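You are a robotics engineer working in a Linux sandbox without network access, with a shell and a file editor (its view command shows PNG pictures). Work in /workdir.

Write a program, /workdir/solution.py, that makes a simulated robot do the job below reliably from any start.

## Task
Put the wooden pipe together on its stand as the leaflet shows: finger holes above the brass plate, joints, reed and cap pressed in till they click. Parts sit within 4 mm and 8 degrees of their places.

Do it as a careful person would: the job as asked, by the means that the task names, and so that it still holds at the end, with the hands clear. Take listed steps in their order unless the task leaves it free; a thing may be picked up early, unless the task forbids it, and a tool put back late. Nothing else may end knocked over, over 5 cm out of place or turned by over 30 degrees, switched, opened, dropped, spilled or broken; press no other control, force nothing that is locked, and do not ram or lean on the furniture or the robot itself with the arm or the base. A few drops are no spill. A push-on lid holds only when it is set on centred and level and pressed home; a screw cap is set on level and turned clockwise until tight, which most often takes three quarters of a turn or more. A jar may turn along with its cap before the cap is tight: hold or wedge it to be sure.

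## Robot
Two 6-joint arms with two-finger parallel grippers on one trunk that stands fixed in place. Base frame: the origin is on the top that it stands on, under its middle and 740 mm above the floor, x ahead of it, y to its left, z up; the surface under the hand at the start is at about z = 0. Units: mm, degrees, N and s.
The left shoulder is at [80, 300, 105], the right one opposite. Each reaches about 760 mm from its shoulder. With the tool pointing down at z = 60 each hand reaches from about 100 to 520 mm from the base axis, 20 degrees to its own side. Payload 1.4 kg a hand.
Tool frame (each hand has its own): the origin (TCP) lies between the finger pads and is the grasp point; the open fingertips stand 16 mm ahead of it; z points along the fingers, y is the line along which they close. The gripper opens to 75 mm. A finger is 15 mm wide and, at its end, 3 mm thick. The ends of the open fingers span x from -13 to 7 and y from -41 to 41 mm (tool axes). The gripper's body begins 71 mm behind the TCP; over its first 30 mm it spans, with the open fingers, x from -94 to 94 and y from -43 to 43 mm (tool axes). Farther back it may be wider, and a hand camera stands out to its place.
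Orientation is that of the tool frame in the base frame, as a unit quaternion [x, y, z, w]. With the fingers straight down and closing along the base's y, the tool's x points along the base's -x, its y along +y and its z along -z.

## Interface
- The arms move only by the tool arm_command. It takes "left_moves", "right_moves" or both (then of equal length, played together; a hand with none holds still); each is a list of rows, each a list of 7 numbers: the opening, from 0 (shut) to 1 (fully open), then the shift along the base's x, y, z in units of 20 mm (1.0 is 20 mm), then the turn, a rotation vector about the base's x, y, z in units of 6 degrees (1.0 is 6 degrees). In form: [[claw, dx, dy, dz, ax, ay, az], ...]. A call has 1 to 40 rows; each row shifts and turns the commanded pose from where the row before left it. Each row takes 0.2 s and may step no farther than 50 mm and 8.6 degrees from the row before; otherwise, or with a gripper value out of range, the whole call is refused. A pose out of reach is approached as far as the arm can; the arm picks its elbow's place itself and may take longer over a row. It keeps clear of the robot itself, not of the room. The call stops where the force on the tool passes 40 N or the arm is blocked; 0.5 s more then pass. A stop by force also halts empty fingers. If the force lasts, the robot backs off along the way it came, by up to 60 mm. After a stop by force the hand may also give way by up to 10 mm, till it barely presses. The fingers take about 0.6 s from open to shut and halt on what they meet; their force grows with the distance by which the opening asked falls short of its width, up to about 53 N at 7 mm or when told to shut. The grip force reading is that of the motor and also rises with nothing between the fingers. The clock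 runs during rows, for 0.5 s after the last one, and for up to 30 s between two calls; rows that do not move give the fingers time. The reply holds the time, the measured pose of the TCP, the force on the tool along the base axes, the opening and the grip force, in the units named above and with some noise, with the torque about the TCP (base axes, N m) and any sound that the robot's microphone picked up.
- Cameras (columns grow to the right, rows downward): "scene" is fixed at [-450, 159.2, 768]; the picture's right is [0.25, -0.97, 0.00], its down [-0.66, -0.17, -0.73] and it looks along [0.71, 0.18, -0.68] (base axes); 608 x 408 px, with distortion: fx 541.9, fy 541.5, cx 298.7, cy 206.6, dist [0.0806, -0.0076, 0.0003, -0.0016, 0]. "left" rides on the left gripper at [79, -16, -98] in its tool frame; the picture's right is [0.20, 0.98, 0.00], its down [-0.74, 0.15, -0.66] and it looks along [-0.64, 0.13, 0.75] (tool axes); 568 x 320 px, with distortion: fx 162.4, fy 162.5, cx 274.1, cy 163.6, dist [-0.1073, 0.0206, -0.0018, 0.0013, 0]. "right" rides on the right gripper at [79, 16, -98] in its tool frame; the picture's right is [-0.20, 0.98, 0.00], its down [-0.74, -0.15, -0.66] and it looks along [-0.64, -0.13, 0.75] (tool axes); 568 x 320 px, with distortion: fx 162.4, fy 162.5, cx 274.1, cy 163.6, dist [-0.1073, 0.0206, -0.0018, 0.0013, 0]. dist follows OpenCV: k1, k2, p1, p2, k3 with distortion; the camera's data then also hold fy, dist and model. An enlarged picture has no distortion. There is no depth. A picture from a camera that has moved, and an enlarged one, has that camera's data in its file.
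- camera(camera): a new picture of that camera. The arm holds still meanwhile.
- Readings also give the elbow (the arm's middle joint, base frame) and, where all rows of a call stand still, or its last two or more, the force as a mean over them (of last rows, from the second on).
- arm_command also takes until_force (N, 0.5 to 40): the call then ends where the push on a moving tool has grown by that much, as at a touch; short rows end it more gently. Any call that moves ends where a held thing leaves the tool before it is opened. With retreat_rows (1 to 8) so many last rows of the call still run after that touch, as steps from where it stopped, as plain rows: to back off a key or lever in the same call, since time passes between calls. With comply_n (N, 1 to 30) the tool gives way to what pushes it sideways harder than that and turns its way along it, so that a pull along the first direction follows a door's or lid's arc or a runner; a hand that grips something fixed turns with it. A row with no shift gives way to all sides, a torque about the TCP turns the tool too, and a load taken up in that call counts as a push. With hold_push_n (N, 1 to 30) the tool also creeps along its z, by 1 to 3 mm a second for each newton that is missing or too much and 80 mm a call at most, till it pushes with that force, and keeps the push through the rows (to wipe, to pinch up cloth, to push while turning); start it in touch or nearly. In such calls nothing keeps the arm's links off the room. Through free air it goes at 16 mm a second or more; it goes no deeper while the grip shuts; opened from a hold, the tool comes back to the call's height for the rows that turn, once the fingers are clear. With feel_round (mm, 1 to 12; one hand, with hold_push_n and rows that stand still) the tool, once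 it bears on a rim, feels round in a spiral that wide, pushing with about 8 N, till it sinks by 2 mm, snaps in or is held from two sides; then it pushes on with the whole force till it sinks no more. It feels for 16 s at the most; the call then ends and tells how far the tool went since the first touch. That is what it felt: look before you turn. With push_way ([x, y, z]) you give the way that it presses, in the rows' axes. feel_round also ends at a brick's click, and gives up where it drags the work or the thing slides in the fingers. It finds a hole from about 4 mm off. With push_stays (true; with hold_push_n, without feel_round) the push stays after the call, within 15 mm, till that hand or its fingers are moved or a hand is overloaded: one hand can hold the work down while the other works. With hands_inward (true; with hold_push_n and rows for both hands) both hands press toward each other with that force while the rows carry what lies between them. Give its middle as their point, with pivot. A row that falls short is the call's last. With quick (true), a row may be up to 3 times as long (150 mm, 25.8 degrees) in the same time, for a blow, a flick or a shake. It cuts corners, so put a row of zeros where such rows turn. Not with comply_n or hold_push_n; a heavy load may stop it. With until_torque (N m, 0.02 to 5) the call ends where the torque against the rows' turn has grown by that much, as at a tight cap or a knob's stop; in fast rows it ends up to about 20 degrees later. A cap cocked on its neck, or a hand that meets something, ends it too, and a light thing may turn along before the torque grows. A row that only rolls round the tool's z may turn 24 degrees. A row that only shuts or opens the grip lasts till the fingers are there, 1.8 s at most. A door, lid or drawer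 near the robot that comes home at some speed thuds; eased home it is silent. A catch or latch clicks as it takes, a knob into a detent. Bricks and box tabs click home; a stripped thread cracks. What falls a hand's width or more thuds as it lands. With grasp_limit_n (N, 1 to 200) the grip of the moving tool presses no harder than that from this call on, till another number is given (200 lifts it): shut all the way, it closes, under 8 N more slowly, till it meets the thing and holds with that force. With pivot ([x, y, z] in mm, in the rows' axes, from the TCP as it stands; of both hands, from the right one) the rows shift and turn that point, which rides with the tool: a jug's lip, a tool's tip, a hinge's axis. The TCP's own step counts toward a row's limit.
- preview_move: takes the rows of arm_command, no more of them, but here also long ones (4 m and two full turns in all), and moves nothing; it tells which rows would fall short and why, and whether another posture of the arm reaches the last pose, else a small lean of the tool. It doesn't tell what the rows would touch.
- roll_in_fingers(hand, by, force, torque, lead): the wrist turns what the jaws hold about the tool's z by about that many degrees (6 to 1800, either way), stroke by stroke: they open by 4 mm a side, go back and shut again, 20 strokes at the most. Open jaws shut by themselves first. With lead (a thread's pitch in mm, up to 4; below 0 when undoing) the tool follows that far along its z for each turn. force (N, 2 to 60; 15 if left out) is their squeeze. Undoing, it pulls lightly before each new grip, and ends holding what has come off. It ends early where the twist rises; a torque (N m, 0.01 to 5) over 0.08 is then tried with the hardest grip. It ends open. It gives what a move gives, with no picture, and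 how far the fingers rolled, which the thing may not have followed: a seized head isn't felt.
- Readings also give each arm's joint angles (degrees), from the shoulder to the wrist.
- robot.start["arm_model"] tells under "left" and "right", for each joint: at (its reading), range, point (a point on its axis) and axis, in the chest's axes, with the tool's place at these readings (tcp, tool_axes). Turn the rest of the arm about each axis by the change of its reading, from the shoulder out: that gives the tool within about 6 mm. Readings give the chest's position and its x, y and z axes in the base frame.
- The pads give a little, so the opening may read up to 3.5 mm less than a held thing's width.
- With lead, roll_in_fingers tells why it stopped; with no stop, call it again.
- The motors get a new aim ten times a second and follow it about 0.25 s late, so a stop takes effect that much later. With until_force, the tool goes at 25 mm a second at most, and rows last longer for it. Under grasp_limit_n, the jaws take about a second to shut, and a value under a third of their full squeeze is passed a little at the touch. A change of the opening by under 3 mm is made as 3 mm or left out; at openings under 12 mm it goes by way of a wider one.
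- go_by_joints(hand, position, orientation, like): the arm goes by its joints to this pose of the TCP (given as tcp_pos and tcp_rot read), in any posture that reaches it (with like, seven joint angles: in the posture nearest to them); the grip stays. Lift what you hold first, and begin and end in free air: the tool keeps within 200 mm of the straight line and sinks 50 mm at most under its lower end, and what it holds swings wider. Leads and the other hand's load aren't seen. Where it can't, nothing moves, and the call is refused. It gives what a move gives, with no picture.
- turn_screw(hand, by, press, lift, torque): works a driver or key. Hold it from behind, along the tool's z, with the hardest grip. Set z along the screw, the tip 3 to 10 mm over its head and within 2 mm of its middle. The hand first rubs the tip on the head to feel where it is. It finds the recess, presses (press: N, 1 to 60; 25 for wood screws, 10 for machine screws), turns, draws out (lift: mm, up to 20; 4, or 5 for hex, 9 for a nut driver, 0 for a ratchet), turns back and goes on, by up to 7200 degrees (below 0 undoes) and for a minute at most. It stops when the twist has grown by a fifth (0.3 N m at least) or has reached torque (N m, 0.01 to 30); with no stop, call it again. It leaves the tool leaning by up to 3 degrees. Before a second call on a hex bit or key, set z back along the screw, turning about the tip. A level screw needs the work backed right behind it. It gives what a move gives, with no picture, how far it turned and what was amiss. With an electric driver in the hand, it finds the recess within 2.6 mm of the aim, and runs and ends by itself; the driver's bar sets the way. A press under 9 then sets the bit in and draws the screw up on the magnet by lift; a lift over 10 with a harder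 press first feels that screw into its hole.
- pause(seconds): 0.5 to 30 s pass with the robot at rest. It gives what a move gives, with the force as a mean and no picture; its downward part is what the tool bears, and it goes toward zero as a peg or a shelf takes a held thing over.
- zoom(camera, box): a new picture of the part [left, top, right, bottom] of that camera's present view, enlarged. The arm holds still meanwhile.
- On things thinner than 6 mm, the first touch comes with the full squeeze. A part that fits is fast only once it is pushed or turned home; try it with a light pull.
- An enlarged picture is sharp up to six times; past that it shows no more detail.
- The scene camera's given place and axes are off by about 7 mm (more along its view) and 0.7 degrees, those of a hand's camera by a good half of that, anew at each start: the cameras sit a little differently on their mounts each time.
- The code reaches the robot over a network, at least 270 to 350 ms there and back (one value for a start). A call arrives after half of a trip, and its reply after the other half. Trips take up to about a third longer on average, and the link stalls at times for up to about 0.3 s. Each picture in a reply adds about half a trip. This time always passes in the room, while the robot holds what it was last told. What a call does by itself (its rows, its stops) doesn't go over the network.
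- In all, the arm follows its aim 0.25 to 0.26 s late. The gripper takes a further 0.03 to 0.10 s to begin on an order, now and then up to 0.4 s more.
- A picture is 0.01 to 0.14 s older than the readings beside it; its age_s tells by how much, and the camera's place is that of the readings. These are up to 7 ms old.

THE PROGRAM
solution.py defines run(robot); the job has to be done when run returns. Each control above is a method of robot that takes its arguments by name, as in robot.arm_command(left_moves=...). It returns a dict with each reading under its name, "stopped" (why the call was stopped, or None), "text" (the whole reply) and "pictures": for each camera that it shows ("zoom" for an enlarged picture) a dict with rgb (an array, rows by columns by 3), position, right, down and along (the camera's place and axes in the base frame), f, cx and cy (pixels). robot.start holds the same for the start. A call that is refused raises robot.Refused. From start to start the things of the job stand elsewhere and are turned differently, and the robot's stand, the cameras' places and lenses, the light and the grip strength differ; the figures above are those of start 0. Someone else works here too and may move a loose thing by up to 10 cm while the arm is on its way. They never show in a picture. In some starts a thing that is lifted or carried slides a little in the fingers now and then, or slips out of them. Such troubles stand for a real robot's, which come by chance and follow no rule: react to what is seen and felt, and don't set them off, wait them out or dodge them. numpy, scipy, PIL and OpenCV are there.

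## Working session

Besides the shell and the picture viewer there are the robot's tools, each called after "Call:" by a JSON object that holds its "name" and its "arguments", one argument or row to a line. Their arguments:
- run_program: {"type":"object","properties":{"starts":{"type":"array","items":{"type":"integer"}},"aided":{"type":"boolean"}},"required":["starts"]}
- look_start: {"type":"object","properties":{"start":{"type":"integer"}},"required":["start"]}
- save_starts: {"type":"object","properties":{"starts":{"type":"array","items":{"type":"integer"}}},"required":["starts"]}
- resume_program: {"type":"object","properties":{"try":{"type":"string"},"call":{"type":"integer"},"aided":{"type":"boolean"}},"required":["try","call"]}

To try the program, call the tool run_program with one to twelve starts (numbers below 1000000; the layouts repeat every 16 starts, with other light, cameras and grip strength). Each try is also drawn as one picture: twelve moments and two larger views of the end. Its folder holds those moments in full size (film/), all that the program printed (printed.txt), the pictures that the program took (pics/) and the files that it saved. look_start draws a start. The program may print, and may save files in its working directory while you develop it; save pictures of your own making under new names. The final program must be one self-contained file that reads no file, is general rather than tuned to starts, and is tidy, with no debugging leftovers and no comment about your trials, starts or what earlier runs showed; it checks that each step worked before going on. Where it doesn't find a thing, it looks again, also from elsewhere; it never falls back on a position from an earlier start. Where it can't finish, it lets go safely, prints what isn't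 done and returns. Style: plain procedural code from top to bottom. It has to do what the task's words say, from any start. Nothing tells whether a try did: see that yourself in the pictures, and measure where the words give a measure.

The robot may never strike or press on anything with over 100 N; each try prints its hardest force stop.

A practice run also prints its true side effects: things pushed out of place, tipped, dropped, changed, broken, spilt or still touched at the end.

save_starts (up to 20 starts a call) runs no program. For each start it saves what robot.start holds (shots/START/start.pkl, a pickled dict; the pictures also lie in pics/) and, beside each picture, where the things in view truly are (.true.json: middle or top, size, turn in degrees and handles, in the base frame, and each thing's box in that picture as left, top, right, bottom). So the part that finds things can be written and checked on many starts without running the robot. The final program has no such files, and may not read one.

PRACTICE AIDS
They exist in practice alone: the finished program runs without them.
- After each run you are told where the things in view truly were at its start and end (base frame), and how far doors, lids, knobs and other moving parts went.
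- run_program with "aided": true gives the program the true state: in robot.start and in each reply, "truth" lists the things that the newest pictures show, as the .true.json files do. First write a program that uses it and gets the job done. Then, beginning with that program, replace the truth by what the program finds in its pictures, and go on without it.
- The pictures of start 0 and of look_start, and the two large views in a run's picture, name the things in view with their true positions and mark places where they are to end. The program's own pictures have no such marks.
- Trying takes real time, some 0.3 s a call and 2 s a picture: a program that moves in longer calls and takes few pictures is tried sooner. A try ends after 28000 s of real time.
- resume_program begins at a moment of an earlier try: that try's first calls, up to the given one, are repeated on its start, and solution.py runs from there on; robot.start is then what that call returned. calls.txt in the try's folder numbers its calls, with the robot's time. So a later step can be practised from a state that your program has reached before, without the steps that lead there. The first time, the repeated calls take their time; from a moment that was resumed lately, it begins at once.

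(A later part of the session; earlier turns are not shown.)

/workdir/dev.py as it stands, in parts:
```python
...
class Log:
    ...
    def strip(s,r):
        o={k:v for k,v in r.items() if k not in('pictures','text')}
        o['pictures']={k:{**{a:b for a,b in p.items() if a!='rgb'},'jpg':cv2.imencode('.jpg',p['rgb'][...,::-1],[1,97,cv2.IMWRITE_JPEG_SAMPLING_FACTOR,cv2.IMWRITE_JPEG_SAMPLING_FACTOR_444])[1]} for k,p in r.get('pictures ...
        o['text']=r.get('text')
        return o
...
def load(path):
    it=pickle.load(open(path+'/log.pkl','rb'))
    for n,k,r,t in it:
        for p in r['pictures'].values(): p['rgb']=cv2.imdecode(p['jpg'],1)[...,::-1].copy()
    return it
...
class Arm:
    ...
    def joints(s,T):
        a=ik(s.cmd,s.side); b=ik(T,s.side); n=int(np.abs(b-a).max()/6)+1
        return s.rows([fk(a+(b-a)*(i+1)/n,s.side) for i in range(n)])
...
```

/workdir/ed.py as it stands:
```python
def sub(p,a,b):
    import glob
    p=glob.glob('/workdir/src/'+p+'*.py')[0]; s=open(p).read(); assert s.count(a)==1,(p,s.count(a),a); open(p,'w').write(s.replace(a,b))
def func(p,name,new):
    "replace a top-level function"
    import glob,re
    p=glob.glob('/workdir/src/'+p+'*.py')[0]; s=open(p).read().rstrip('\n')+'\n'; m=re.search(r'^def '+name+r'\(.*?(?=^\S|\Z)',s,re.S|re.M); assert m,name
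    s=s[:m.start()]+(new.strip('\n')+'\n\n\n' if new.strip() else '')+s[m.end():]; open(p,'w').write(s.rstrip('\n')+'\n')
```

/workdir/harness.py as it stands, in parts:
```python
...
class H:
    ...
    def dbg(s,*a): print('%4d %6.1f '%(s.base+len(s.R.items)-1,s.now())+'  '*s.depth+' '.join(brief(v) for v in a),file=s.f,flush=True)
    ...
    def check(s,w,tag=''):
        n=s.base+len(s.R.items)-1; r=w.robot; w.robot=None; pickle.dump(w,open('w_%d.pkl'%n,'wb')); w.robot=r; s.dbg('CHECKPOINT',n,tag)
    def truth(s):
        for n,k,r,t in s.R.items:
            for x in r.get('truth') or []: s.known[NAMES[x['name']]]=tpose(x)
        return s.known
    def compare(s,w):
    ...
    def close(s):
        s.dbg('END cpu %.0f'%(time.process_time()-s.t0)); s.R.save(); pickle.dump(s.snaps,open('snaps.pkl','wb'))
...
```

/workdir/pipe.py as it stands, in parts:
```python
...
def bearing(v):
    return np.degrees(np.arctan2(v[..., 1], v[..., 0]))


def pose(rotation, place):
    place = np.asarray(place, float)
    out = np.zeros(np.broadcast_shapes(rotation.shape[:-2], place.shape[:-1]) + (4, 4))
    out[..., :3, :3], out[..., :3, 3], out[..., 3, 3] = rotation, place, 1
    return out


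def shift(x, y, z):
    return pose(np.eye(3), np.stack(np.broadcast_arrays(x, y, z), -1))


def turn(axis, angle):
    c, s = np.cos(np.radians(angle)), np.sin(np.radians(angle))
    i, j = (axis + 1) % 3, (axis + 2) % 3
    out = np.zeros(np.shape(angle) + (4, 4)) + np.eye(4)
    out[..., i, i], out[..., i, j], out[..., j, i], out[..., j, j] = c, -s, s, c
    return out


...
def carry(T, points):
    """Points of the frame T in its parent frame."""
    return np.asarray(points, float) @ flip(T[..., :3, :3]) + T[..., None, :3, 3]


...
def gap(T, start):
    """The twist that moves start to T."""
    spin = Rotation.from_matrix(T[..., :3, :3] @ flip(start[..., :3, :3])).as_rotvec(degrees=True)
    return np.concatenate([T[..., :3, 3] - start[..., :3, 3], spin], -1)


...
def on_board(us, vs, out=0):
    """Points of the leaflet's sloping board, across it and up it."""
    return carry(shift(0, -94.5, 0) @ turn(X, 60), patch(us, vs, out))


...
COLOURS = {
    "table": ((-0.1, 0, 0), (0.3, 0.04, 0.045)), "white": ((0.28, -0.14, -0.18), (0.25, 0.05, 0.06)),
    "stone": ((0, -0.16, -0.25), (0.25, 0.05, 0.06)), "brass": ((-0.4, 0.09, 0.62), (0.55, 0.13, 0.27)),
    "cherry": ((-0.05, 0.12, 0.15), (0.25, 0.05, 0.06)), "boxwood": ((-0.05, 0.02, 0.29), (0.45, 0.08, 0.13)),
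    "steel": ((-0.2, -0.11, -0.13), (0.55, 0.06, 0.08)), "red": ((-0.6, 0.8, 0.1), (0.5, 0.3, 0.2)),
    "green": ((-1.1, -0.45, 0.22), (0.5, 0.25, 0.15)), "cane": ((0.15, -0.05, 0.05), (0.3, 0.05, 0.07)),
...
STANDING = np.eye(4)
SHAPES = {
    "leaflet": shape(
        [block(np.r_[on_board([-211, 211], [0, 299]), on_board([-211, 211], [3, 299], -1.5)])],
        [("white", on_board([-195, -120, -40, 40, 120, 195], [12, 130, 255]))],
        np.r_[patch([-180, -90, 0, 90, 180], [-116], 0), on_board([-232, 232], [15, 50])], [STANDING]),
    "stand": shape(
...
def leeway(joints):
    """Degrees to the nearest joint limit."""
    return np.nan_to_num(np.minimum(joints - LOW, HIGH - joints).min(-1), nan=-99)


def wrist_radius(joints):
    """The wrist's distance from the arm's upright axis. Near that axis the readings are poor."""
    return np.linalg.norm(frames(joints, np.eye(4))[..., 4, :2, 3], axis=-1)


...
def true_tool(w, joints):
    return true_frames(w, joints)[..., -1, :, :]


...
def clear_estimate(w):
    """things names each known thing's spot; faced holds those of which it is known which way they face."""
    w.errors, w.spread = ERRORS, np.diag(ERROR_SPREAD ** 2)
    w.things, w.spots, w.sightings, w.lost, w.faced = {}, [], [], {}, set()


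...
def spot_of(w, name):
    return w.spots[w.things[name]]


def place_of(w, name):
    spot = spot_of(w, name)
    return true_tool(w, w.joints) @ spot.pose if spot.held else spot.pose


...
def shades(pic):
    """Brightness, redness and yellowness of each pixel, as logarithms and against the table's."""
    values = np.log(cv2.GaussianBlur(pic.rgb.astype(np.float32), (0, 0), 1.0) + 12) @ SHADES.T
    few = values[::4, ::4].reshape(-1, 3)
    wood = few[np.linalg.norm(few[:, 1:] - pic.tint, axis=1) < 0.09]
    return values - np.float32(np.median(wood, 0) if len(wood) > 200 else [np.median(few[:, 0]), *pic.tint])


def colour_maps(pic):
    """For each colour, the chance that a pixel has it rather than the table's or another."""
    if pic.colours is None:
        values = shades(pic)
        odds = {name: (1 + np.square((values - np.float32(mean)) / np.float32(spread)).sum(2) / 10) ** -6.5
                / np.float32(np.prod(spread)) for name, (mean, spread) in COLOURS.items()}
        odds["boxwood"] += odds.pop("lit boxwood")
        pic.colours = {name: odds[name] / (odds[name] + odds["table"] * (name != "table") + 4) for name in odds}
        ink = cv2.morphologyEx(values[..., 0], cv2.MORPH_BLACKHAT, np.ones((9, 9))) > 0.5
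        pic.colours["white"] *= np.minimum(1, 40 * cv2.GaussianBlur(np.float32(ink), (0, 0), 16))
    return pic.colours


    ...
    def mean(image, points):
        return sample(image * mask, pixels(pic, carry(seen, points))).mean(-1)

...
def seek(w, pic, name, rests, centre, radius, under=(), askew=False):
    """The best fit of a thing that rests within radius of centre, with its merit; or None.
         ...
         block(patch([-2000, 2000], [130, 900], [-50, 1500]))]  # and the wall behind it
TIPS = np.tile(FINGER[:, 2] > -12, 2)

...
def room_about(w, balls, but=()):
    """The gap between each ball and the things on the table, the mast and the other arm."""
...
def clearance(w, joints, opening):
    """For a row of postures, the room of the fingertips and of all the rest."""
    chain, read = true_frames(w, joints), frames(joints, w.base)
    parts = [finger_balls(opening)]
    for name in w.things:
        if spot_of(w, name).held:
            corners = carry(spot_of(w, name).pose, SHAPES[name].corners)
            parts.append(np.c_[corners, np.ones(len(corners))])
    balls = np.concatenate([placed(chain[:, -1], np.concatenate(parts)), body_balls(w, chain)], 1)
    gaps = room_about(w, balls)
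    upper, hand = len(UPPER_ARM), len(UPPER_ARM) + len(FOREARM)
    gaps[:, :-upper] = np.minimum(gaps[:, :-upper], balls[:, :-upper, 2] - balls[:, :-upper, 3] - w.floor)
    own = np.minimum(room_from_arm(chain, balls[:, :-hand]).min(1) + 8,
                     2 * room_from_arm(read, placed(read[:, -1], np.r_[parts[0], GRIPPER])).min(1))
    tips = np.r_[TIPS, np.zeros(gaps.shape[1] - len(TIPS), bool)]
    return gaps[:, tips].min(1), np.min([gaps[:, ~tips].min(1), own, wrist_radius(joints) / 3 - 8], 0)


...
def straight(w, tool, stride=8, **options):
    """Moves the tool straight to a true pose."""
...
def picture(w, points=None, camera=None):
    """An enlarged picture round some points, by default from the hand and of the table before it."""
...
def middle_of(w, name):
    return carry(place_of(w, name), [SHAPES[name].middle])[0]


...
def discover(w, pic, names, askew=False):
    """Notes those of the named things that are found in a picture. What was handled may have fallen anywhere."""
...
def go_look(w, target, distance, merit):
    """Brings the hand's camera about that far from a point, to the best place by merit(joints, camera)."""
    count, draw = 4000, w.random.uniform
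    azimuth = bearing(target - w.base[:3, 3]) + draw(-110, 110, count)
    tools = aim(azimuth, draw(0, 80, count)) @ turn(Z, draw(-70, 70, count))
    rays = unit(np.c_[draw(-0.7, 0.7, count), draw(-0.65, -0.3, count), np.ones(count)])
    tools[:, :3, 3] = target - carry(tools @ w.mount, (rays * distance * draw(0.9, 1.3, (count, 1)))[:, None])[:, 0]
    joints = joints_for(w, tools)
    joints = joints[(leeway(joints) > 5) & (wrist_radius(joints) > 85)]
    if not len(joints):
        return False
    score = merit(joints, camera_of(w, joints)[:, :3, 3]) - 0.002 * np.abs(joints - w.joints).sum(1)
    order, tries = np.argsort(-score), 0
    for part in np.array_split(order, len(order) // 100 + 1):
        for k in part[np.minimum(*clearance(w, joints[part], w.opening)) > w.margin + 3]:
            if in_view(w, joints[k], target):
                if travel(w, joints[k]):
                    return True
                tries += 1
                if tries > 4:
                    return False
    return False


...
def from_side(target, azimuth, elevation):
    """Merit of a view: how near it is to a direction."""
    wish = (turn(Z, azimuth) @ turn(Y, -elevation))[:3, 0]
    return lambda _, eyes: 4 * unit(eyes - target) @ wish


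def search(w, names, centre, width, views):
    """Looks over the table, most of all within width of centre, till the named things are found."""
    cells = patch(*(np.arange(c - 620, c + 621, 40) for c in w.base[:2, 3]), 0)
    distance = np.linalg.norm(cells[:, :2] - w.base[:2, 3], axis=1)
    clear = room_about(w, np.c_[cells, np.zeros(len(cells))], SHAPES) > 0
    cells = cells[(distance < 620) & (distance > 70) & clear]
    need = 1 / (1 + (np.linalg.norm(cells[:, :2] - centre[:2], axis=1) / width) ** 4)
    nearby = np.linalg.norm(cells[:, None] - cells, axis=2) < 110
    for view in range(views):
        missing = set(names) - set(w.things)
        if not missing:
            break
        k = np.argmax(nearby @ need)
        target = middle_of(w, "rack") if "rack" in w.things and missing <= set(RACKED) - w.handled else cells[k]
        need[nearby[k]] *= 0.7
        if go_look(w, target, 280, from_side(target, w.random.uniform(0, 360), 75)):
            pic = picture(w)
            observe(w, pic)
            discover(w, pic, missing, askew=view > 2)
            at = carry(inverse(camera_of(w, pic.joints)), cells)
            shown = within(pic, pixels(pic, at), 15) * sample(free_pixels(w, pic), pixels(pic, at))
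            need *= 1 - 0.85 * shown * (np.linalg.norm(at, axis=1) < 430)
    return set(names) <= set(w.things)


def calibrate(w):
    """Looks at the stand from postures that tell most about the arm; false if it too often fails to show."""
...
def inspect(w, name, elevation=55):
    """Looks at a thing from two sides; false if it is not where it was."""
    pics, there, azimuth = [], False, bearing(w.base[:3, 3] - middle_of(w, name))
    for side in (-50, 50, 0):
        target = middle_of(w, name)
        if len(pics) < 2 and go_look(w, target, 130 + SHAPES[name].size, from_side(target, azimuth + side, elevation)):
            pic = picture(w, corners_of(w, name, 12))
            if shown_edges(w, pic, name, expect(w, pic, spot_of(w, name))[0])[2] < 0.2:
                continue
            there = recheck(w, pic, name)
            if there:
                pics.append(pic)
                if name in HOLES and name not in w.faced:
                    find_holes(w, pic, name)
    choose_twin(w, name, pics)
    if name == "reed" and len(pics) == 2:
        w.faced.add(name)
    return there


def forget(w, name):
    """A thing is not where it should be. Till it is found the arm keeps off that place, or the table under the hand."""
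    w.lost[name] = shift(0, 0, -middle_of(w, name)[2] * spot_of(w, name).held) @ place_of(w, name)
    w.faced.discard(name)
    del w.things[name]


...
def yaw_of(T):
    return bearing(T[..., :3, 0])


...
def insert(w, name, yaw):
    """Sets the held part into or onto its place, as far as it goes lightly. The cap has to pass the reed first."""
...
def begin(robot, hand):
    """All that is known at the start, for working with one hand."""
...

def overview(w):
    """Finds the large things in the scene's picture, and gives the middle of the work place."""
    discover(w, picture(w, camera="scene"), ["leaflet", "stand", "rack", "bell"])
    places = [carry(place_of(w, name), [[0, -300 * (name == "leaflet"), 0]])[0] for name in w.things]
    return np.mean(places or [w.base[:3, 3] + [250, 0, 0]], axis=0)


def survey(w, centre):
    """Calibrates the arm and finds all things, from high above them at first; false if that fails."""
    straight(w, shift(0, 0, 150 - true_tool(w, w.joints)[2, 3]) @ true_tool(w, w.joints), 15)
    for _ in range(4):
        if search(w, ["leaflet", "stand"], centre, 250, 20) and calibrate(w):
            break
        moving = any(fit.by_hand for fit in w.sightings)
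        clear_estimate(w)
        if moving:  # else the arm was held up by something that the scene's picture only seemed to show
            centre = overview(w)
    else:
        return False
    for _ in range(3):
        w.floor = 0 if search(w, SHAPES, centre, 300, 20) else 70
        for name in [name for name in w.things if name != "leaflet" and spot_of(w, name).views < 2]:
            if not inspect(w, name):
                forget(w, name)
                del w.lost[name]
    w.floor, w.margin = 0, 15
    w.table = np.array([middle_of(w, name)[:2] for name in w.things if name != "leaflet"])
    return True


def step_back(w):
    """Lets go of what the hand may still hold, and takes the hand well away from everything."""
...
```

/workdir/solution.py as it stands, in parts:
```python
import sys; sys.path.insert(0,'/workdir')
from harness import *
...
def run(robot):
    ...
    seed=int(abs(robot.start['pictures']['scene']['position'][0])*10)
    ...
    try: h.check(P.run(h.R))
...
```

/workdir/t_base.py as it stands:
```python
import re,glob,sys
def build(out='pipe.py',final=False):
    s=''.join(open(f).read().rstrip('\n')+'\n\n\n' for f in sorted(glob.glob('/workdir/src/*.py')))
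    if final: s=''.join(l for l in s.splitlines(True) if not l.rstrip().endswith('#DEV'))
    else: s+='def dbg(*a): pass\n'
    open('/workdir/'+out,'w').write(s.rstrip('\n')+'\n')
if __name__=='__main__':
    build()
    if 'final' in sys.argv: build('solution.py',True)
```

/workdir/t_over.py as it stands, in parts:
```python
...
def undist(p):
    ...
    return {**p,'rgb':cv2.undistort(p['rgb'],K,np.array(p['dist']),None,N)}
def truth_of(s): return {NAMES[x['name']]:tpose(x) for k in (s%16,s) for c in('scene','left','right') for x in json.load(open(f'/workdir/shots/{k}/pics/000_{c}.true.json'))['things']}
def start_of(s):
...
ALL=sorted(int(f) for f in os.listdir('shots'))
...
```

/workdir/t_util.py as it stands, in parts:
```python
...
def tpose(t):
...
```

```bash
cd /workdir; awk '$1>=142 && $1<=362' runs/027_start69/trace.txt | grep  "go_look\|rack\|slim\|search\|inspect\|TEXT" | cut -c1-120 | head -170
```

```text
 142  401.6   seek rack 1.32 0.63 0.38 0.44 1.00 T[ 538.7 -427.8    0.0]
 142  401.6   search([leaflet,stand],[ 386.2 -245.7    0.0],250,20)
 144  407.2     go_look([ 242.1 -301.7   34.5],260,fn) -> True
 147  417.0     go_look([ 222.0 -384.7   34.5],260,fn) -> True
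 150  426.0     go_look([ 220.8 -389.2   34.5],260,fn) -> True
 153  431.4     go_look([ 218.1 -391.1   34.5],260,fn) -> True
 154  431.4     seek slim joint 0.52 0.34 0.05 0.19 0.83 T[ 469.1 -495.3    7.0]
 156  437.4     go_look([ 218.2 -391.1   34.6],260,fn) -> True
 157  437.4     seek slim joint 1.10 0.50 0.31 0.41 0.97 T[ 521.6 -490.7    7.0]
 159  442.9     go_look([ 218.4 -390.9   34.6],260,fn) -> True
 160  442.9     seek slim joint 1.28 0.58 0.31 0.56 1.00 T[ 568.7 -496.5    7.0]
 162  448.6     go_look([ 218.4 -390.6   34.6],260,fn) -> True
 165  455.7     go_look([ 218.5 -390.8   34.7],260,fn) -> True
 166  455.7   search({..},[ 386.2 -245.7    0.0],300,20)
 168  465.1     go_look([ 400.0 -240.0    0.0],280,fn) -> True
 171  469.9     go_look([480.0 -80.0   0.0],280,fn) -> True
 174  473.5     go_look([280.0 -80.0   0.0],280,fn) -> True
 177  479.9     go_look([ 240.0 -440.0    0.0],280,fn) -> True
 180  483.6     go_look([ 480.0 -480.0    0.0],280,fn) -> True
 183  493.6     go_look([  80.0 -120.0    0.0],280,fn) -> True
 186  499.3     go_look([ 200.0 -360.0    0.0],280,fn) -> True
 189  504.9     go_look([ 520.0 -480.0    0.0],280,fn) -> True
 192  511.9     go_look([360.0 120.0   0.0],280,fn) -> True
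 195  519.3     go_look([ 160.0 -400.0    0.0],280,fn) -> True
 198  528.2     go_look([520.0   0.0   0.0],280,fn) -> True
 202  543.4     go_look([ -80.0 -240.0    0.0],280,fn) -> True
 205  566.4     go_look([160.0  80.0   0.0],280,fn) -> True
 208  574.4     go_look([ 520.0 -520.0    0.0],280,fn) -> True
 209  574.4   inspect(rack)
 211  577.9     go_look([ 498.9 -517.2   12.0],219.86,fn) -> True
 212  577.9     recheck rack hand FAIL 0.39 0.41 140
 214  582.0     go_look([ 498.9 -517.2   12.0],219.86,fn) -> True
 215  582.0     recheck rack hand FAIL 0.50 0.43 100
 217  584.9     go_look([ 498.9 -517.2   12.0],219.86,fn) -> True
 218  584.9     recheck rack hand FAIL 0.46 0.45 151
 218  584.9   forget(rack)
 218  584.9   inspect(slim joint)
 220  588.7     go_look([ 566.6 -496.4   60.5],184.09,fn) -> True
 221  588.7     recheck slim joint hand FAIL 0.27 0.28 201
 223  594.4     go_look([ 566.6 -496.4   60.5],184.09,fn) -> True
 224  594.4     recheck slim joint hand FAIL 0.24 0.25 207
 226  597.6     go_look([ 566.6 -496.4   60.5],184.09,fn) -> True
 227  597.6     recheck slim joint hand FAIL 0.22 0.27 210
 227  597.6   forget(slim joint)
 227  597.6   inspect(thick joint)
 229  602.5     go_look([ 458.7 -543.4   15.0],184.53,fn) -> True
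 232  606.1     go_look([ 453.2 -541.2   14.9],184.53,fn) -> True
 233  606.1   search({..},[ 386.2 -245.7    0.0],300,20)
 235  610.8     go_look([ 400.0 -240.0    0.0],280,fn) -> True
 238  617.1     go_look([ 240.0 -160.0    0.0],280,fn) -> True
 241  621.1     go_look([520.0 -80.0   0.0],280,fn) -> True
 242  621.1     seek rack 0.44 0.24 0.11 0.13 0.77 T[ 636.0 -123.9    0.0]
 244  626.8     go_look([ 200.0 -400.0    0.0],280,fn) -> True
 245  626.8     seek rack 0.49 0.29 0.07 0.18 0.95 T[ 395.1 -425.3    0.0]
 247  632.4     go_look([ 480.0 -560.0    0.0],280,fn) -> True
 248  632.4     seek rack 0.99 0.31 0.22 0.67 0.93 T[ 508.2 -506.5    0.0]
 250  637.1     go_look([ 160.0 -400.0    0.0],280,fn) -> True
 251  637.1     seek rack 0.60 0.24 0.13 0.33 0.65 T[ 511.8 -446.6    0.0]
 253  642.4     go_look([  40.0 -120.0    0.0],280,fn) -> True
 256  647.7     go_look([360.0  80.0   0.0],280,fn) -> True
 259  654.2     go_look([ 200.0 -400.0    0.0],280,fn) -> True
 260  654.2     seek rack 1.07 0.46 0.28 0.47 0.99 T[ 513.5 -504.0    0.0]
 262  661.4     go_look([ 360.0 -680.0    0.0],280,fn) -> True
 263  661.4     seek rack 0.45 0.24 0.03 0.25 0.66 T[ 440.1 -545.0    0.0]
 265  667.9     go_look([ -40.0 -440.0    0.0],280,fn) -> True
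 269  678.7     go_look([520.0   0.0   0.0],280,fn) -> True
 273  721.3     go_look([ -80.0 -240.0    0.0],280,fn) -> True
 274  721.3     seek rack 0.90 0.47 0.28 0.20 1.00 T[-313.6  110.5    0.0]
 278  747.7     go_look([200.0 120.0   0.0],280,fn) -> True
 281  753.5     go_look([ 200.0 -360.0    0.0],280,fn) -> True
 282  753.5     seek rack 0.58 0.33 0.18 0.10 0.66 T[ 425.3 -447.5    0.0]
 284  760.3     go_look([480.0  80.0   0.0],280,fn) -> True
 287  768.8     go_look([ 200.0 -720.0    0.0],280,fn) -> True
 290  777.9     go_look([520.0   0.0   0.0],280,fn) -> True
 293  787.0     go_look([ 200.0 -440.0    0.0],280,fn) -> True
 296  796.4     go_look([440.0 120.0   0.0],280,fn) -> True
 297  796.4   search({..},[ 386.2 -245.7    0.0],300,20)
 299  801.5     go_look([ 400.0 -240.0    0.0],280,fn) -> True
 300  801.5     seek rack 0.37 0.21 0.12 0.05 0.89 T[ 306.8 -219.3    0.0]
 302  805.6     go_look([360.0 -80.0   0.0],280,fn) -> True
 303  805.6     seek rack 0.95 0.44 0.40 0.15 0.72 T[ 655.8 -154.3    0.0]
 305  813.2     go_look([160.0 -80.0   0.0],280,fn) -> True
 308  819.6     go_look([ 200.0 -440.0    0.0],280,fn) -> True
 311  824.5     go_look([ 520.0 -480.0    0.0],280,fn) -> True
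 312  824.5     seek rack 0.87 0.24 0.17 0.66 0.98 T[ 506.8 -507.8    0.0]
 314  829.5     go_look([ 160.0 -400.0    0.0],280,fn) -> True
 315  829.5     seek rack 0.30 0.21 0.03 0.09 0.85 T[ 182.5 -303.4    0.0]
 317  837.4     go_look([440.0  80.0   0.0],280,fn) -> True
 322  863.8     go_look([   0.0 -160.0    0.0],280,fn) -> True
 326  882.3     go_look([ 240.0 -400.0    0.0],280,fn) -> True
 329  888.1     go_look([   0.0 -480.0    0.0],280,fn) -> True
 332  897.5     go_look([520.0   0.0   0.0],280,fn) -> True
 335  904.3     go_look([ 200.0 -400.0    0.0],280,fn) -> True
 338  909.2     go_look([ 480.0 -640.0    0.0],280,fn) -> True
 339  909.2     seek rack 0.51 0.26 0.14 0.16 0.81 T[ 426.0 -585.0    0.0]
 341  915.3     go_look([520.0   0.0   0.0],280,fn) -> True
 342  915.3     seek rack 0.67 0.37 0.23 0.10 0.97 T[ 610.9 -134.8    0.0]
 344  922.7     go_look([ 160.0 -160.0    0.0],280,fn) -> True
 347  926.5     go_look([ 200.0 -400.0    0.0],280,fn) -> True
 348  926.5     seek rack 0.51 0.19 0.13 0.28 0.91 T[ 447.4 -469.9    0.0]
 350  932.8     go_look([400.0 120.0   0.0],280,fn) -> True
 354  944.4     go_look([ 600.0 -320.0    0.0],280,fn) -> True
 357  949.0     go_look([520.0   0.0   0.0],280,fn) -> True
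 360  957.3     go_look([ 160.0 -400.0    0.0],280,fn) -> True
 361  957.3     inspect(stand)
```

```bash
cd /workdir; cat > t_lf.py <<'E'
"leaflet in the scene picture, variants of the ink map"
from t_over import *
import pipe
src=open('pipe.py').read()
def variant(kind):
    def colour_maps(pic):
        if pic.colours is None:
            values = shades(pic)
            odds = {name: (1 + np.square((values - np.float32(mean)) / np.float32(spread)).sum(2) / 10) ** -6.5 / np.float32(np.prod(spread)) for name, (mean, spread) in COLOURS.items()}
            odds["boxwood"] += odds.pop("lit boxwood")
            pic.colours = {name: odds[name] / (odds[name] + odds["table"] * (name != "table") + 4) for name in odds}
            th,gain,sig=kind
            ink = cv2.morphologyEx(values[..., 0], cv2.MORPH_BLACKHAT, np.ones((9, 9))) > th
            pic.colours["white"] *= np.minimum(1, gain * cv2.GaussianBlur(np.float32(ink), (0, 0), sig))
        return pic.colours
    return colour_maps
KINDS=[(.5,40,16),(.3,25,16),(.2,15,16)]
def work(s):
    st=start_of(s); tr=truth_of(s); hand='left' if tr['stand'][1,3]>0 else 'right'; pipe.dbg=lambda *a: None; out=[]
    R=SimpleNamespace(start=st,zoom=lambda camera,box:{'pictures':{'zoom':undist(st['pictures'][camera])}})
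    for kind in KINDS:
        pipe.colour_maps=variant(kind); w=begin(R,hand); pic=picture(w,camera='scene')
        f=seek(w,pic,'leaflet',[STANDING],np.array([300,0,0]),750)
        out.append((np.linalg.norm(f.pose[:2,3]-tr['leaflet'][:2,3]),f.merit,f.colour) if f else (999,0,0))
    return out
if __name__=='__main__':
    with Pool(2) as p: R=np.array(p.map(work,ALL))
    for k,kind in enumerate(KINDS):
        e,m,c=R[:,k].T; ok=e<90
        print(kind,'accepted right',(ok&(m>1.3)&(c>.2)).sum(),'of',len(e),'accepted wrong',[(ALL[i],int(e[i]),round(m[i],2)) for i in np.where(~ok&(m>1.3)&(c>.2))[0]],'\n   missed',[(ALL[i],ALL[i]%16,int(e[i]),round(float(m[i]),2),round(float(c[i]),2)) for i in np.where((m<=1.3)|(c<=.2))[0]],'merit pct',np.percentile(m[ok],[5,25,50]).round(2),'err pct',np.percentile(e[ok],[50,90,100]))
E
time OMP_NUM_THREADS=1 python3 t_lf.py
```

```text
multiprocessing.pool.RemoteTraceback: 
"""
Traceback (most recent call last):
  File "/workdir/t_lf.py", line 24, in work
    out.append((np.linalg.norm(f.pose[:2,3]-tr['leaflet'][:2,3]),f.merit,f.colour) if f else (999,0,0))
                                            ~~^^^^^^^^^^^
KeyError: 'leaflet'
"""

The above exception was the direct cause of the following exception:

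Traceback (most recent call last):
  File "/workdir/t_lf.py", line 27, in <module>
    with Pool(2) as p: R=np.array(p.map(work,ALL))
                                  ~~~~~^^^^^^^^^^
KeyError: 'leaflet'

real	0m32.153s
user	1m1.357s
sys	0m0.993s
```

```bash
cd /workdir; python3 - <<'E'
from t_over import *
L={}
for s in ALL:
    tr=truth_of(s)
    if 'leaflet' in tr: L[s%16]=(tr['leaflet'],tr['stand'] if 'stand' in tr else None)
    else: print('no leaflet',s,s%16)
for k in sorted(L):
    T,S=L[k]; st=start_of(k); b=np.array([60,300*np.sign(S[1,3])]); 
    T=T@turn(Z,0); print(k,T[:2,3],yaw_of(T),'stand',S[:2,3],'cam',st['pictures']['scene']['position'],st['pictures']['scene']['f'], 'd',np.linalg.norm(T[:2,3]-b).round(), 'bearing',bearing(T[:2,3]-b).round(), 'stand bearing',bearing(S[:2,3]-b).round(), 'board min',np.linalg.norm(carry(T,on_board(np.arange(-210,211,10),[0]))[:,:2]-b,axis=1).min().round(),np.linalg.norm(carry(T,on_board(np.arange(-210,211,10),[139]))[:,:2]-b,axis=1).min().round())
E
```

```text
no leaflet 12 12
no leaflet 15 15
no leaflet 60 12
no leaflet 63 15
no leaflet 204 12
no leaflet 207 15
no leaflet 220 12
no leaflet 223 15
no leaflet 236 12
no leaflet 239 15
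no leaflet 252 12
no leaflet 255 15
no leaflet 268 12
no leaflet 271 15
no leaflet 284 12
no leaflet 287 15
0 [ 549.0   69.0] -137.0 stand [ 430.0  289.0] cam [-450.0  159.2  768.0] 541.9 d 541.0 bearing -25.0 stand bearing -2.0 board min 408.0 477.0
1 [ 524.0   63.0] -138.0 stand [ 402.0  575.0] cam [  704.5  1336.9   889.9] 541.9 d 521.0 bearing -27.0 stand bearing 39.0 board min 392.0 462.0
2 [ 453.0   61.0] -124.0 stand [ 388.0  554.0] cam [-871.7   87.4 1438.8] 541.9 d 460.0 bearing -31.0 stand bearing 38.0 board min 365.0 434.0
3 [415.0 -14.0] -34.00000000000001 stand [ 228.0 -342.0] cam [ 503.5 -993.1  768.9] 512.6 d 456.0 bearing 39.0 stand bearing -14.0 board min 341.0 411.0
4 [ 540.0   73.0] -125.00000000000001 stand [ 260.0  452.0] cam [ 481.5  923.0  886.3] 484.2 d 531.0 bearing -25.0 stand bearing 37.0 board min 429.0 498.0
5 [499.0 -82.0] -61.0 stand [ 222.0 -395.0] cam [-311.4  207.2  755.8] 461.3 d 490.0 bearing 26.0 stand bearing -30.0 board min 395.0 465.0
6 [542.0 -70.0] -47.0 stand [ 494.0 -307.0] cam [ 390.8 -833.3  881.1] 457.3 d 534.0 bearing 26.0 stand bearing -1.0 board min 415.0 484.0
7 [515.0 -68.0] -46.0 stand [ 344.0 -194.0] cam [  512.5 -1000.7   856.5] 506.1 d 511.0 bearing 27.0 stand bearing 20.0 board min 394.0 463.0
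8 [560.0 -63.0] -44.0 stand [ 299.0 -243.0] cam [ 425.9 -941.2  768.8] 501.3 d 553.0 bearing 25.0 stand bearing 13.0 board min 423.0 493.0
9 [ 500.0 -123.0] -47.0 stand [ 277.0 -254.0] cam [  393.6 -1028.0  1262.9] 541.9 d 474.0 bearing 22.0 stand bearing 12.0 board min 348.0 418.0
10 [534.0 -92.0] -47.0 stand [ 416.0 -286.0] cam [ 445.6 -901.8  979.1] 403.8 d 518.0 bearing 24.0 stand bearing 2.0 board min 394.0 464.0
11 [449.0 -70.0] -59.99999999999999 stand [ 312.0 -284.0] cam [-348.6  143.0  727.7] 538.7 d 452.0 bearing 31.0 stand bearing 4.0 board min 357.0 427.0
13 [470.0 -91.0] -54.0 stand [ 239.0 -344.0] cam [  400.8 -1512.9  1367.3] 541.9 d 460.0 bearing 27.0 stand bearing -14.0 board min 360.0 430.0
14 [476.0 -16.0] -46.0 stand [ 277.0 -123.0] cam [-463.5  -93.4  808.1] 446.2 d 504.0 bearing 34.0 stand bearing 39.0 board min 402.0 472.0
```

```bash
cd /workdir; python3 - <<'E'
import pickle,json
L={}
for s in (60,63):
    it=pickle.load(open(f'runs/027_start{s}/log.pkl','rb'))
    L[s%16]=next(x for n,k,r,t in it for x in r.get('truth') or [] if x['name']=='leaflet')
print(L); json.dump(L,open('tmp/leaf.json','w'))
s=open('t_over.py').read()
s=s.replace("def truth_of(s): return {","def truth_of(s): return {k:tpose(v) for k,v in [('leaflet',json.load(open('/workdir/tmp/leaf.json')).get(str(s%16)))] if v}|{")
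open('t_over.py','w').write(s)
E
time OMP_NUM_THREADS=1 python3 t_lf.py
```

```text
{12: {'name': 'leaflet', 'centre': [592.0, 162.0, 133.0], 'size': [420.0, 193.0, 265.0], 'yaw': -149.0, 'tilt': 0, 'foot_top_z': [0.0, 265.0]}, 15: {'name': 'leaflet', 'centre': [644.0, -159.0, 133.0], 'size': [420.0, 193.0, 265.0], 'yaw': -45.0, 'tilt': 0, 'foot_top_z': [0.0, 265.0]}}
(0.5, 40, 16) accepted right 119 of 128 accepted wrong [(7, 109, np.float64(1.45))] 
   missed [(69, 5, 38, 1.1, 0.18), (206, 14, 17, 1.28, 0.49), (238, 14, 169, 1.04, 0.22), (254, 14, 18, 1.15, 0.5), (256, 0, 126, 0.77, 0.29), (270, 14, 8, 1.09, 0.38), (272, 0, 53, 0.74, 0.15), (280, 8, 56, 1.17, 0.43)] merit pct [ 1.4  1.9  2.1] err pct [ 11.9  31.6  56.4]
(0.3, 25, 16) accepted right 122 of 128 accepted wrong [] 
   missed [(69, 5, 41, 1.2, 0.34), (238, 14, 172, 1.11, 0.33), (254, 14, 16, 1.18, 0.55), (256, 0, 126, 0.81, 0.35), (270, 14, 8, 1.12, 0.43), (272, 0, 42, 0.87, 0.28)] merit pct [ 1.5  2.0  2.2] err pct [ 11.6  29.4  42.8]
(0.2, 15, 16) accepted right 122 of 128 accepted wrong [] 
   missed [(69, 5, 41, 1.21, 0.34), (238, 14, 172, 1.13, 0.36), (254, 14, 16, 1.18, 0.55), (256, 0, 126, 0.81, 0.35), (270, 14, 8, 1.13, 0.43), (272, 0, 42, 0.87, 0.28)] merit pct [ 1.5  2.0  2.2] err pct [ 11.6  29.3  42.8]
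real	2m54.645s
user	5m27.845s
sys	0m3.442s
```

```bash
cd /workdir; for r in runs/026_* runs/027_*; do echo -n "$(basename $r) "; awk '/make_room\(/{exit} /calibrate\(/{c=1} /search\(\{/{c=2} /observe.*leaflet/{n[c]++} /observe/{m[c]++} /inspect\(/{i++} END{print "leaflet seen in calib",n[1]+0,"/",m[1]+0," search",n[2]+0,"/",m[2]+0,"inspects",i+0, "calls",$1}' $r/trace.txt; done
```

```text
026_start48 leaflet seen in calib 5 / 8  search 0 / 0 inspects 5 calls 60
026_start49 leaflet seen in calib 0 / 8  search 0 / 5 inspects 5 calls 71
026_start50 leaflet seen in calib 0 / 8  search 2 / 13 inspects 4 calls 90
026_start51 leaflet seen in calib 3 / 8  search 5 / 10 inspects 2 calls 70
026_start52 leaflet seen in calib 0 / 8  search 2 / 3 inspects 3 calls 53
026_start53 leaflet seen in calib 2 / 8  search 8 / 16 inspects 1 calls 84
026_start54 leaflet seen in calib 7 / 8  search 2 / 7 inspects 2 calls 60
026_start55 leaflet seen in calib 7 / 8  search 1 / 3 inspects 5 calls 66
026_start56 leaflet seen in calib 6 / 8  search 2 / 2 inspects 2 calls 45
026_start57 leaflet seen in calib 7 / 8  search 0 / 0 inspects 3 calls 47
026_start58 leaflet seen in calib 6 / 10  search 1 / 2 inspects 1 calls 45
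026_start59 leaflet seen in calib 0 / 8  search 0 / 2 inspects 2 calls 45
027_start60 leaflet seen in calib 1 / 8  search 6 / 11 inspects 1 calls 65
027_start61 leaflet seen in calib 5 / 8  search 0 / 0 inspects 2 calls 48
027_start62 leaflet seen in calib 7 / 8  search 0 / 2 inspects 2 calls 45
027_start63 leaflet seen in calib 7 / 8  search 1 / 4 inspects 2 calls 51
027_start64 leaflet seen in calib 0 / 0  search 0 / 0 inspects 0 calls 95
027_start65 leaflet seen in calib 0 / 8  search 0 / 3 inspects 4 calls 59
027_start66 leaflet seen in calib 0 / 8  search 0 / 2 inspects 3 calls 50
027_start67 leaflet seen in calib 2 / 8  search 10 / 26 inspects 1 calls 114
027_start68 leaflet seen in calib 0 / 8  search 3 / 4 inspects 2 calls 53
027_start69 leaflet seen in calib 0 / 8  search 0 / 54 inspects 3 calls 361
027_start70 leaflet seen in calib 5 / 8  search 3 / 6 inspects 2 calls 57
027_start71 leaflet seen in calib 5 / 8  search 2 / 6 inspects 2 calls 57
```

```bash
cd /workdir; awk '$2>1700' runs/027_start69/trace.txt | grep  "stroke\|yaws\|facing\|face(\|on pipe\|inserted\|holes at\|turned\|plan \|relay" | cut -c1-130 | head -120
```

```text
 860 1705.2     plan slim joint -inf pick -inf put -inf spin 0.28 az 5 tilt 0.00 roll 0 h [42 -2  7  0] feasible 37 128
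 860 1705.2     relay -3.04 T[ 217.0 -218.4   11.7]
 910 1778.8     plan slim joint -2.06 pick -1.09 put -0.97 spin 0.01 az 355 tilt 67.50 roll 0 h [74 -2  7  0] feasible 66 128
 949 1832.5         inserted slim joint 95.53 [0.0 0.0]
 958 1847.6   on pipe slim joint [ 2.1 -2.7  6.9] tilt 1.54
 958 1847.6   face(slim joint)
 958 1847.6     measure_facing([thick joint,slim joint])
 962 1851.0       holes at -0.51 yaw -9.17 stand 1.07
 967 1856.3       holes at -1.33 yaw -10.50 stand 1.07
 968 1856.3       holes at 0.90 yaw -9.60 stand 1.08
 978 1873.1       yaws [ -9.2 -10.5  -9.6] [] stand 1.08
 978 1873.1     facing error 100
 978 1873.1     stroke(slim joint,100)
 978 1873.1       stroke 40 -0.10 az 325 tilt 60.00
 994 1896.0       turned [ 0.1 -0.5 -0.0 -0.1  0.2 -0.1] F [-2.4 -2.1  1.4]
 996 1899.8     measure_facing([thick joint,slim joint])
1000 1901.4       holes at 18.10 yaw 8.49 stand 1.09
1006 1906.9       holes at 0.00 yaw 8.49 stand 1.10
1011 1915.9       holes at 104.70 yaw 131.64 stand 1.10
1015 1919.6       holes at -1.01 yaw 130.62 stand 1.10
1016 1919.6       yaws [8.5 8.5] [131.6 130.6] stand 1.10
1016 1919.6     facing error -122.64
1016 1919.6     stroke(slim joint,-122.64)
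1016 1919.6       stroke -30.00 -0.08 az 215 tilt 60.00
1035 1946.9       turned [-0.3  0.1 -1.1 -0.1  0.5 -0.1] F [-1.1 -1.2  0.0]
1037 1950.8     measure_facing([thick joint,slim joint])
1042 1957.6       holes at -19.49 yaw -11.00 stand 1.10
1048 1963.5       holes at 0.17 yaw -10.84 stand 1.10
1049 1963.5       holes at -3.05 yaw 97.96 stand 1.10
1058 1972.3       yaws [-11.0 -10.8] [98.0] stand 1.10
1058 1972.3     facing error -108.87
1058 1972.3     stroke(slim joint,-108.87)
1058 1972.3       stroke -30.00 -0.15 az 245 tilt 60.00
1074 1997.8       turned [ 0.2  0.3 -0.0  0.1  0.1 -0.1] F [-0.1 -0.5 -0.7]
1076 2001.6     measure_facing([thick joint,slim joint])
1081 2010.0       holes at -8.83 yaw -19.75 stand 1.10
1087 2016.7       holes at 0.10 yaw -19.65 stand 1.10
1089 2016.7       yaws [-19.7 -19.6] [] stand 1.10
1089 2016.7     facing error 100
1089 2016.7     stroke(slim joint,100)
1089 2016.7       stroke 30 -0.11 az 245 tilt 60.00
1106 2040.9       turned [-0.5  0.2 -0.2  0.2  0.3  0.2] F [ 0.6  0.5 -0.5]
1108 2044.8     measure_facing([thick joint,slim joint])
1113 2049.7       holes at 21.53 yaw 1.83 stand 1.10
1118 2056.3       holes at -1.63 yaw 0.19 stand 1.11
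1119 2056.3       holes at 1.55 yaw 1.74 stand 1.11
1124 2065.7       holes at 0.23 yaw 98.31 stand 1.10
1129 2068.9       yaws [1.8 0.2 1.7] [98.3] stand 1.10
1129 2068.9     facing error -96.57
1129 2068.9     stroke(slim joint,-96.57)
1129 2068.9       stroke -30.00 -0.14 az 245 tilt 60.00
1144 2092.8       turned [ 0.2  0.1  0.2  0.1 -0.1 -0.1] F [-0.4  0.0  1.5]
1146 2096.7     measure_facing([thick joint,slim joint])
1150 2100.8       holes at -15.05 yaw -13.30 stand 1.10
1156 2106.7       holes at 0.04 yaw -13.26 stand 1.11
1158 2106.7       yaws [-13.3 -13.3] [] stand 1.11
1158 2106.7     facing error 100
1158 2106.7     stroke(slim joint,100)
1158 2106.7       stroke 30 -0.11 az 245 tilt 60.00
1172 2126.8       turned [-0.1  0.4 -0.1 -0.0  0.0  0.3] F [-0.7 -1.0  2.8]
1174 2130.7     measure_facing([thick joint,slim joint])
1178 2133.2       holes at 25.84 yaw 12.56 stand 1.11
1184 2139.8       holes at 0.12 yaw 12.68 stand 1.11
1194 2154.3       yaws [12.6 12.7] [] stand 1.11
1194 2154.3     facing error 100
1194 2154.3     stroke(slim joint,100)
1194 2154.3       stroke 40 -0.06 az 215 tilt 60.00
1206 2175.4       turned [ 0.2  0.2 -0.5  0.1  0.0  0.2] F [-0.7  0.8 -0.9]
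1208 2179.2     measure_facing([thick joint,slim joint])
1212 2182.8       holes at 30.55 yaw 43.17 stand 1.11
1218 2190.9       holes at 0.63 yaw 43.79 stand 1.11
1223 2199.2       holes at 0.60 yaw 139.29 stand 1.11
1227 2203.2       holes at -1.53 yaw 137.75 stand 1.12
1228 2203.2       yaws [43.2 43.8] [139.3 137.8] stand 1.12
1228 2203.2     facing error -95.04
1228 2203.2     stroke(slim joint,-95.04)
1228 2203.2       stroke -40.00 -0.16 az 215 tilt 60.00
1243 2226.7       turned [ 0.6  0.3 -0.2  0.3 -0.2 -0.1] F [-0.8 -0.5  0.4]
1245 2230.5     measure_facing([thick joint,slim joint])
1249 2233.6       holes at -33.92 yaw 9.56 stand 1.12
1255 2237.9       holes at 0.00 yaw 9.56 stand 1.12
1257 2237.9       yaws [9.6 9.6] [] stand 1.12
1257 2237.9     facing error 100
1257 2237.9     stroke(slim joint,100)
1257 2237.9       stroke 30 -0.13 az 215 tilt 60.00
1275 2263.0       turned [-0.1  0.2 -0.6  0.2 -0.0 -0.1] F [-0.4 -0.4  0.0]
1277 2266.8     measure_facing([thick joint,slim joint])
1282 2271.9       holes at 17.28 yaw 26.84 stand 1.12
1288 2278.9       holes at 0.11 yaw 26.95 stand 1.12
1293 2288.5       holes at 1.06 yaw 129.38 stand 1.12
1297 2291.7       holes at -0.90 yaw 128.48 stand 1.12
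1298 2291.7       yaws [26.8 27.0] [129.4 128.5] stand 1.12
1298 2291.7     facing error -102.03
1298 2291.7     stroke(slim joint,-102.03)
1298 2291.7       stroke -30.00 -0.14 az 215 tilt 60.00
1315 2316.6       turned [ 0.4 -0.4 -0.0  0.1 -0.1  0.1] F [ 0.9 -0.5 -0.4]
1323 2328.3   on pipe slim joint [-0.3  1.3  5.1] tilt 0.91
1323 2328.3   face(slim joint)
1323 2328.3     measure_facing([thick joint,slim joint])
1327 2335.2       holes at -27.67 yaw -0.77 stand 1.13
1328 2335.2       holes at -3.43 yaw 95.58 stand 1.13
1333 2339.7       holes at 0.13 yaw -0.64 stand 1.13
1342 2348.2       holes at -0.28 yaw 95.31 stand 1.12
1343 2348.2       yaws [-0.8 -0.6] [95.6 95.3] stand 1.12
1343 2348.2     facing error -96.16
1343 2348.2     stroke(slim joint,-96.16)
1343 2348.2       stroke -40.00 -0.02 az 255 tilt 60.00
1357 2370.1       turned [-0.1  0.1 -0.5  0.2 -0.1  0.1] F [ 0.0 -1.6 -0.4]
1359 2373.9     measure_facing([thick joint,slim joint])
1363 2377.6       holes at -36.26 yaw -36.97 stand 1.11
1369 2381.9       holes at 0.06 yaw -36.91 stand 1.11
1371 2381.9       yaws [-37.0 -36.9] [] stand 1.12
1371 2381.9     facing error 100
1371 2381.9     stroke(slim joint,100)
1371 2381.9       stroke 40 -0.09 az 255 tilt 60.00
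1385 2402.6       turned [ 0.3 -0.5 -0.1 -0.1  0.1  0.1] F [ 0.9  0.8 -0.3]
1387 2406.5     measure_facing([thick joint,slim joint])
1391 2408.4       holes at 34.74 yaw -2.20 stand 1.12
1396 2414.8       holes at -2.25 yaw -4.46 stand 1.12
1397 2414.8       holes at 1.98 yaw -2.48 stand 1.12
```

```bash
cd /workdir; python3 - <<'E'
from ed import *
sub('g_','''np.ones((9, 9))) > 0.5
        pic.colours["white"] *= np.minimum(1, 40 *''','''np.ones((9, 9))) > 0.25
        pic.colours["white"] *= np.minimum(1, 20 *''')
sub('h_','''    gaps = room_about(w, balls)
    upper, hand''','''    gaps = room_about(w, balls)
    if "leaflet" not in w.things:  # till this tall thing is found, the arm stays folded
        gaps = np.minimum(gaps, FOLDED - np.linalg.norm(balls[..., :2] - w.base[:2, 3], axis=-1) - balls[..., 3])
    upper, hand''')
sub('h_','''TIPS = np''','''FOLDED = 410
TIPS = np''')
sub('j_','''    joints = joints[(leeway(joints) > 5) & (wrist_radius(joints) > 85)]''','''    joints = joints[(leeway(joints) > 5) & (wrist_radius(joints) > 85) & (np.abs(joints[:, 0]) < 115)]''')
sub('j_','''    cells = cells[(distance < 620) & (distance > 70) & clear]''','''    cells = cells[(distance < 620) & (distance > 70) & (cells[:, 0] > -90) & clear]''')
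sub('k_','''        if len(pics) < 2 and go_look(w, target, 130 + SHAPES[name].size, from_side(target, azimuth + side, elevation)):''','''        if len(pics) < 2 and go_look(w, target, distance, from_side(target, azimuth + side, elevation)):''')
sub('k_','''    pics, there, azimuth = [], False, bearing(w.base[:3, 3] - middle_of(w, name))
''','''    pics, there, azimuth = [], False, bearing(w.base[:3, 3] - middle_of(w, name))
    distance = 130 + SHAPES[name].size + w.floor
''')
func('z_','overview','''
def overview(w):
    """Gives the middle of the work place, from the large things in the scene's picture. Two of them are kept."""
    discover(w, picture(w, camera="scene"), ["leaflet", "stand", "rack", "bell"])
    places = [carry(place_of(w, name), [[0, -300 * (name == "leaflet"), 0]])[0] for name in w.things]
    w.things = {name: spot for name, spot in w.things.items() if name in ("leaflet", "stand")}
    return np.mean(places or [w.base[:3, 3] + [250, 0, 0]], axis=0)


def find_leaflet(w):
    """Looks out over the table for the leaflet, unless the hand's camera has seen it; false if it is not found."""
    if "leaflet" in w.things and not any(fit.by_hand for fit in w.sightings if fit.spot == w.things["leaflet"]):
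        forget(w, "leaflet")
    ahead = bearing(w.lost["leaflet"][:3, 3] - w.base[:3, 3]) if "leaflet" in w.lost else 0
    for azimuth in ahead + np.tile([0, 30, -30, 60, -60], 3):
        target = carry(w.base @ turn(Z, azimuth), [[500, 0, 25]])[0]
        if "leaflet" not in w.things and go_look(w, target, 400, from_side(target, azimuth + 180, 35)):
            for camera in (w.hand, "scene"):
                if "leaflet" not in w.things:
                    discover(w, picture(w, camera=camera), ["leaflet"])
    return "leaflet" in w.things
''')
func('z_','survey','''
def survey(w, centre):
    """Calibrates the arm and finds all things, from high above them; false if that fails."""
    straight(w, shift(0, 0, 150 - true_tool(w, w.joints)[2, 3]) @ true_tool(w, w.joints), 15)
    for _ in range(4):
        folded = "leaflet" not in w.things
        if search(w, ["stand"], centre, 250, 20) and calibrate(w) and find_leaflet(w) and (not folded or calibrate(w)):
            break
        moving = any(fit.by_hand for fit in w.sightings)
        clear_estimate(w)
        if moving:  # else the arm was held up by something that the scene's picture only seemed to show
            centre = overview(w)
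    else:
        return False
    for _ in range(3):
        search(w, SHAPES, centre, 300, 20)
        for name in [name for name in w.things if name != "leaflet" and spot_of(w, name).views < 2]:
            if not inspect(w, name):
                forget(w, name)
                del w.lost[name]
    w.floor, w.margin = 0, 15
    w.table = np.array([middle_of(w, name)[:2] for name in w.things if name != "leaflet"])
    return True
''')
E
python3 t_base.py; python3 t_lint.py; cat > tmp/sol_survey.py <<'E'
import sys; sys.path.insert(0,'/workdir')
from harness import *
TR='survey search calibrate find_leaflet inspect forget'.split(); Q='go_look travel observe'.split()
def run(robot):
    h=H(robot,TR+Q,quiet=Q)
    try:
        for hand in ("left", "right"):
            w = P.begin(h.R, hand); centre = P.overview(w)
            if centre[1] * w.base[1, 3] > 0: break
        P.survey(w,centre); h.check(w); print(len(h.R.items),h.compare(w))
        T=h.truth()
        if 'leaflet' in T and 'leaflet' in w.things: print('leaflet',P.gap(P.place_of(w,'leaflet'),T['leaflet']),'stand',P.gap(P.place_of(w,'stand'),T['stand']))
    except Exception: h.dbg(traceback.format_exc()); print(traceback.format_exc()[-400:])
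    h.close()
E
sed -i 's/\[1,97,cv2/[1,93,cv2/' dev.py; cp tmp/sol_survey.py solution.py
```

```text
unused globals {'run'}
unused attr prior
[] 2130 lines False False
```

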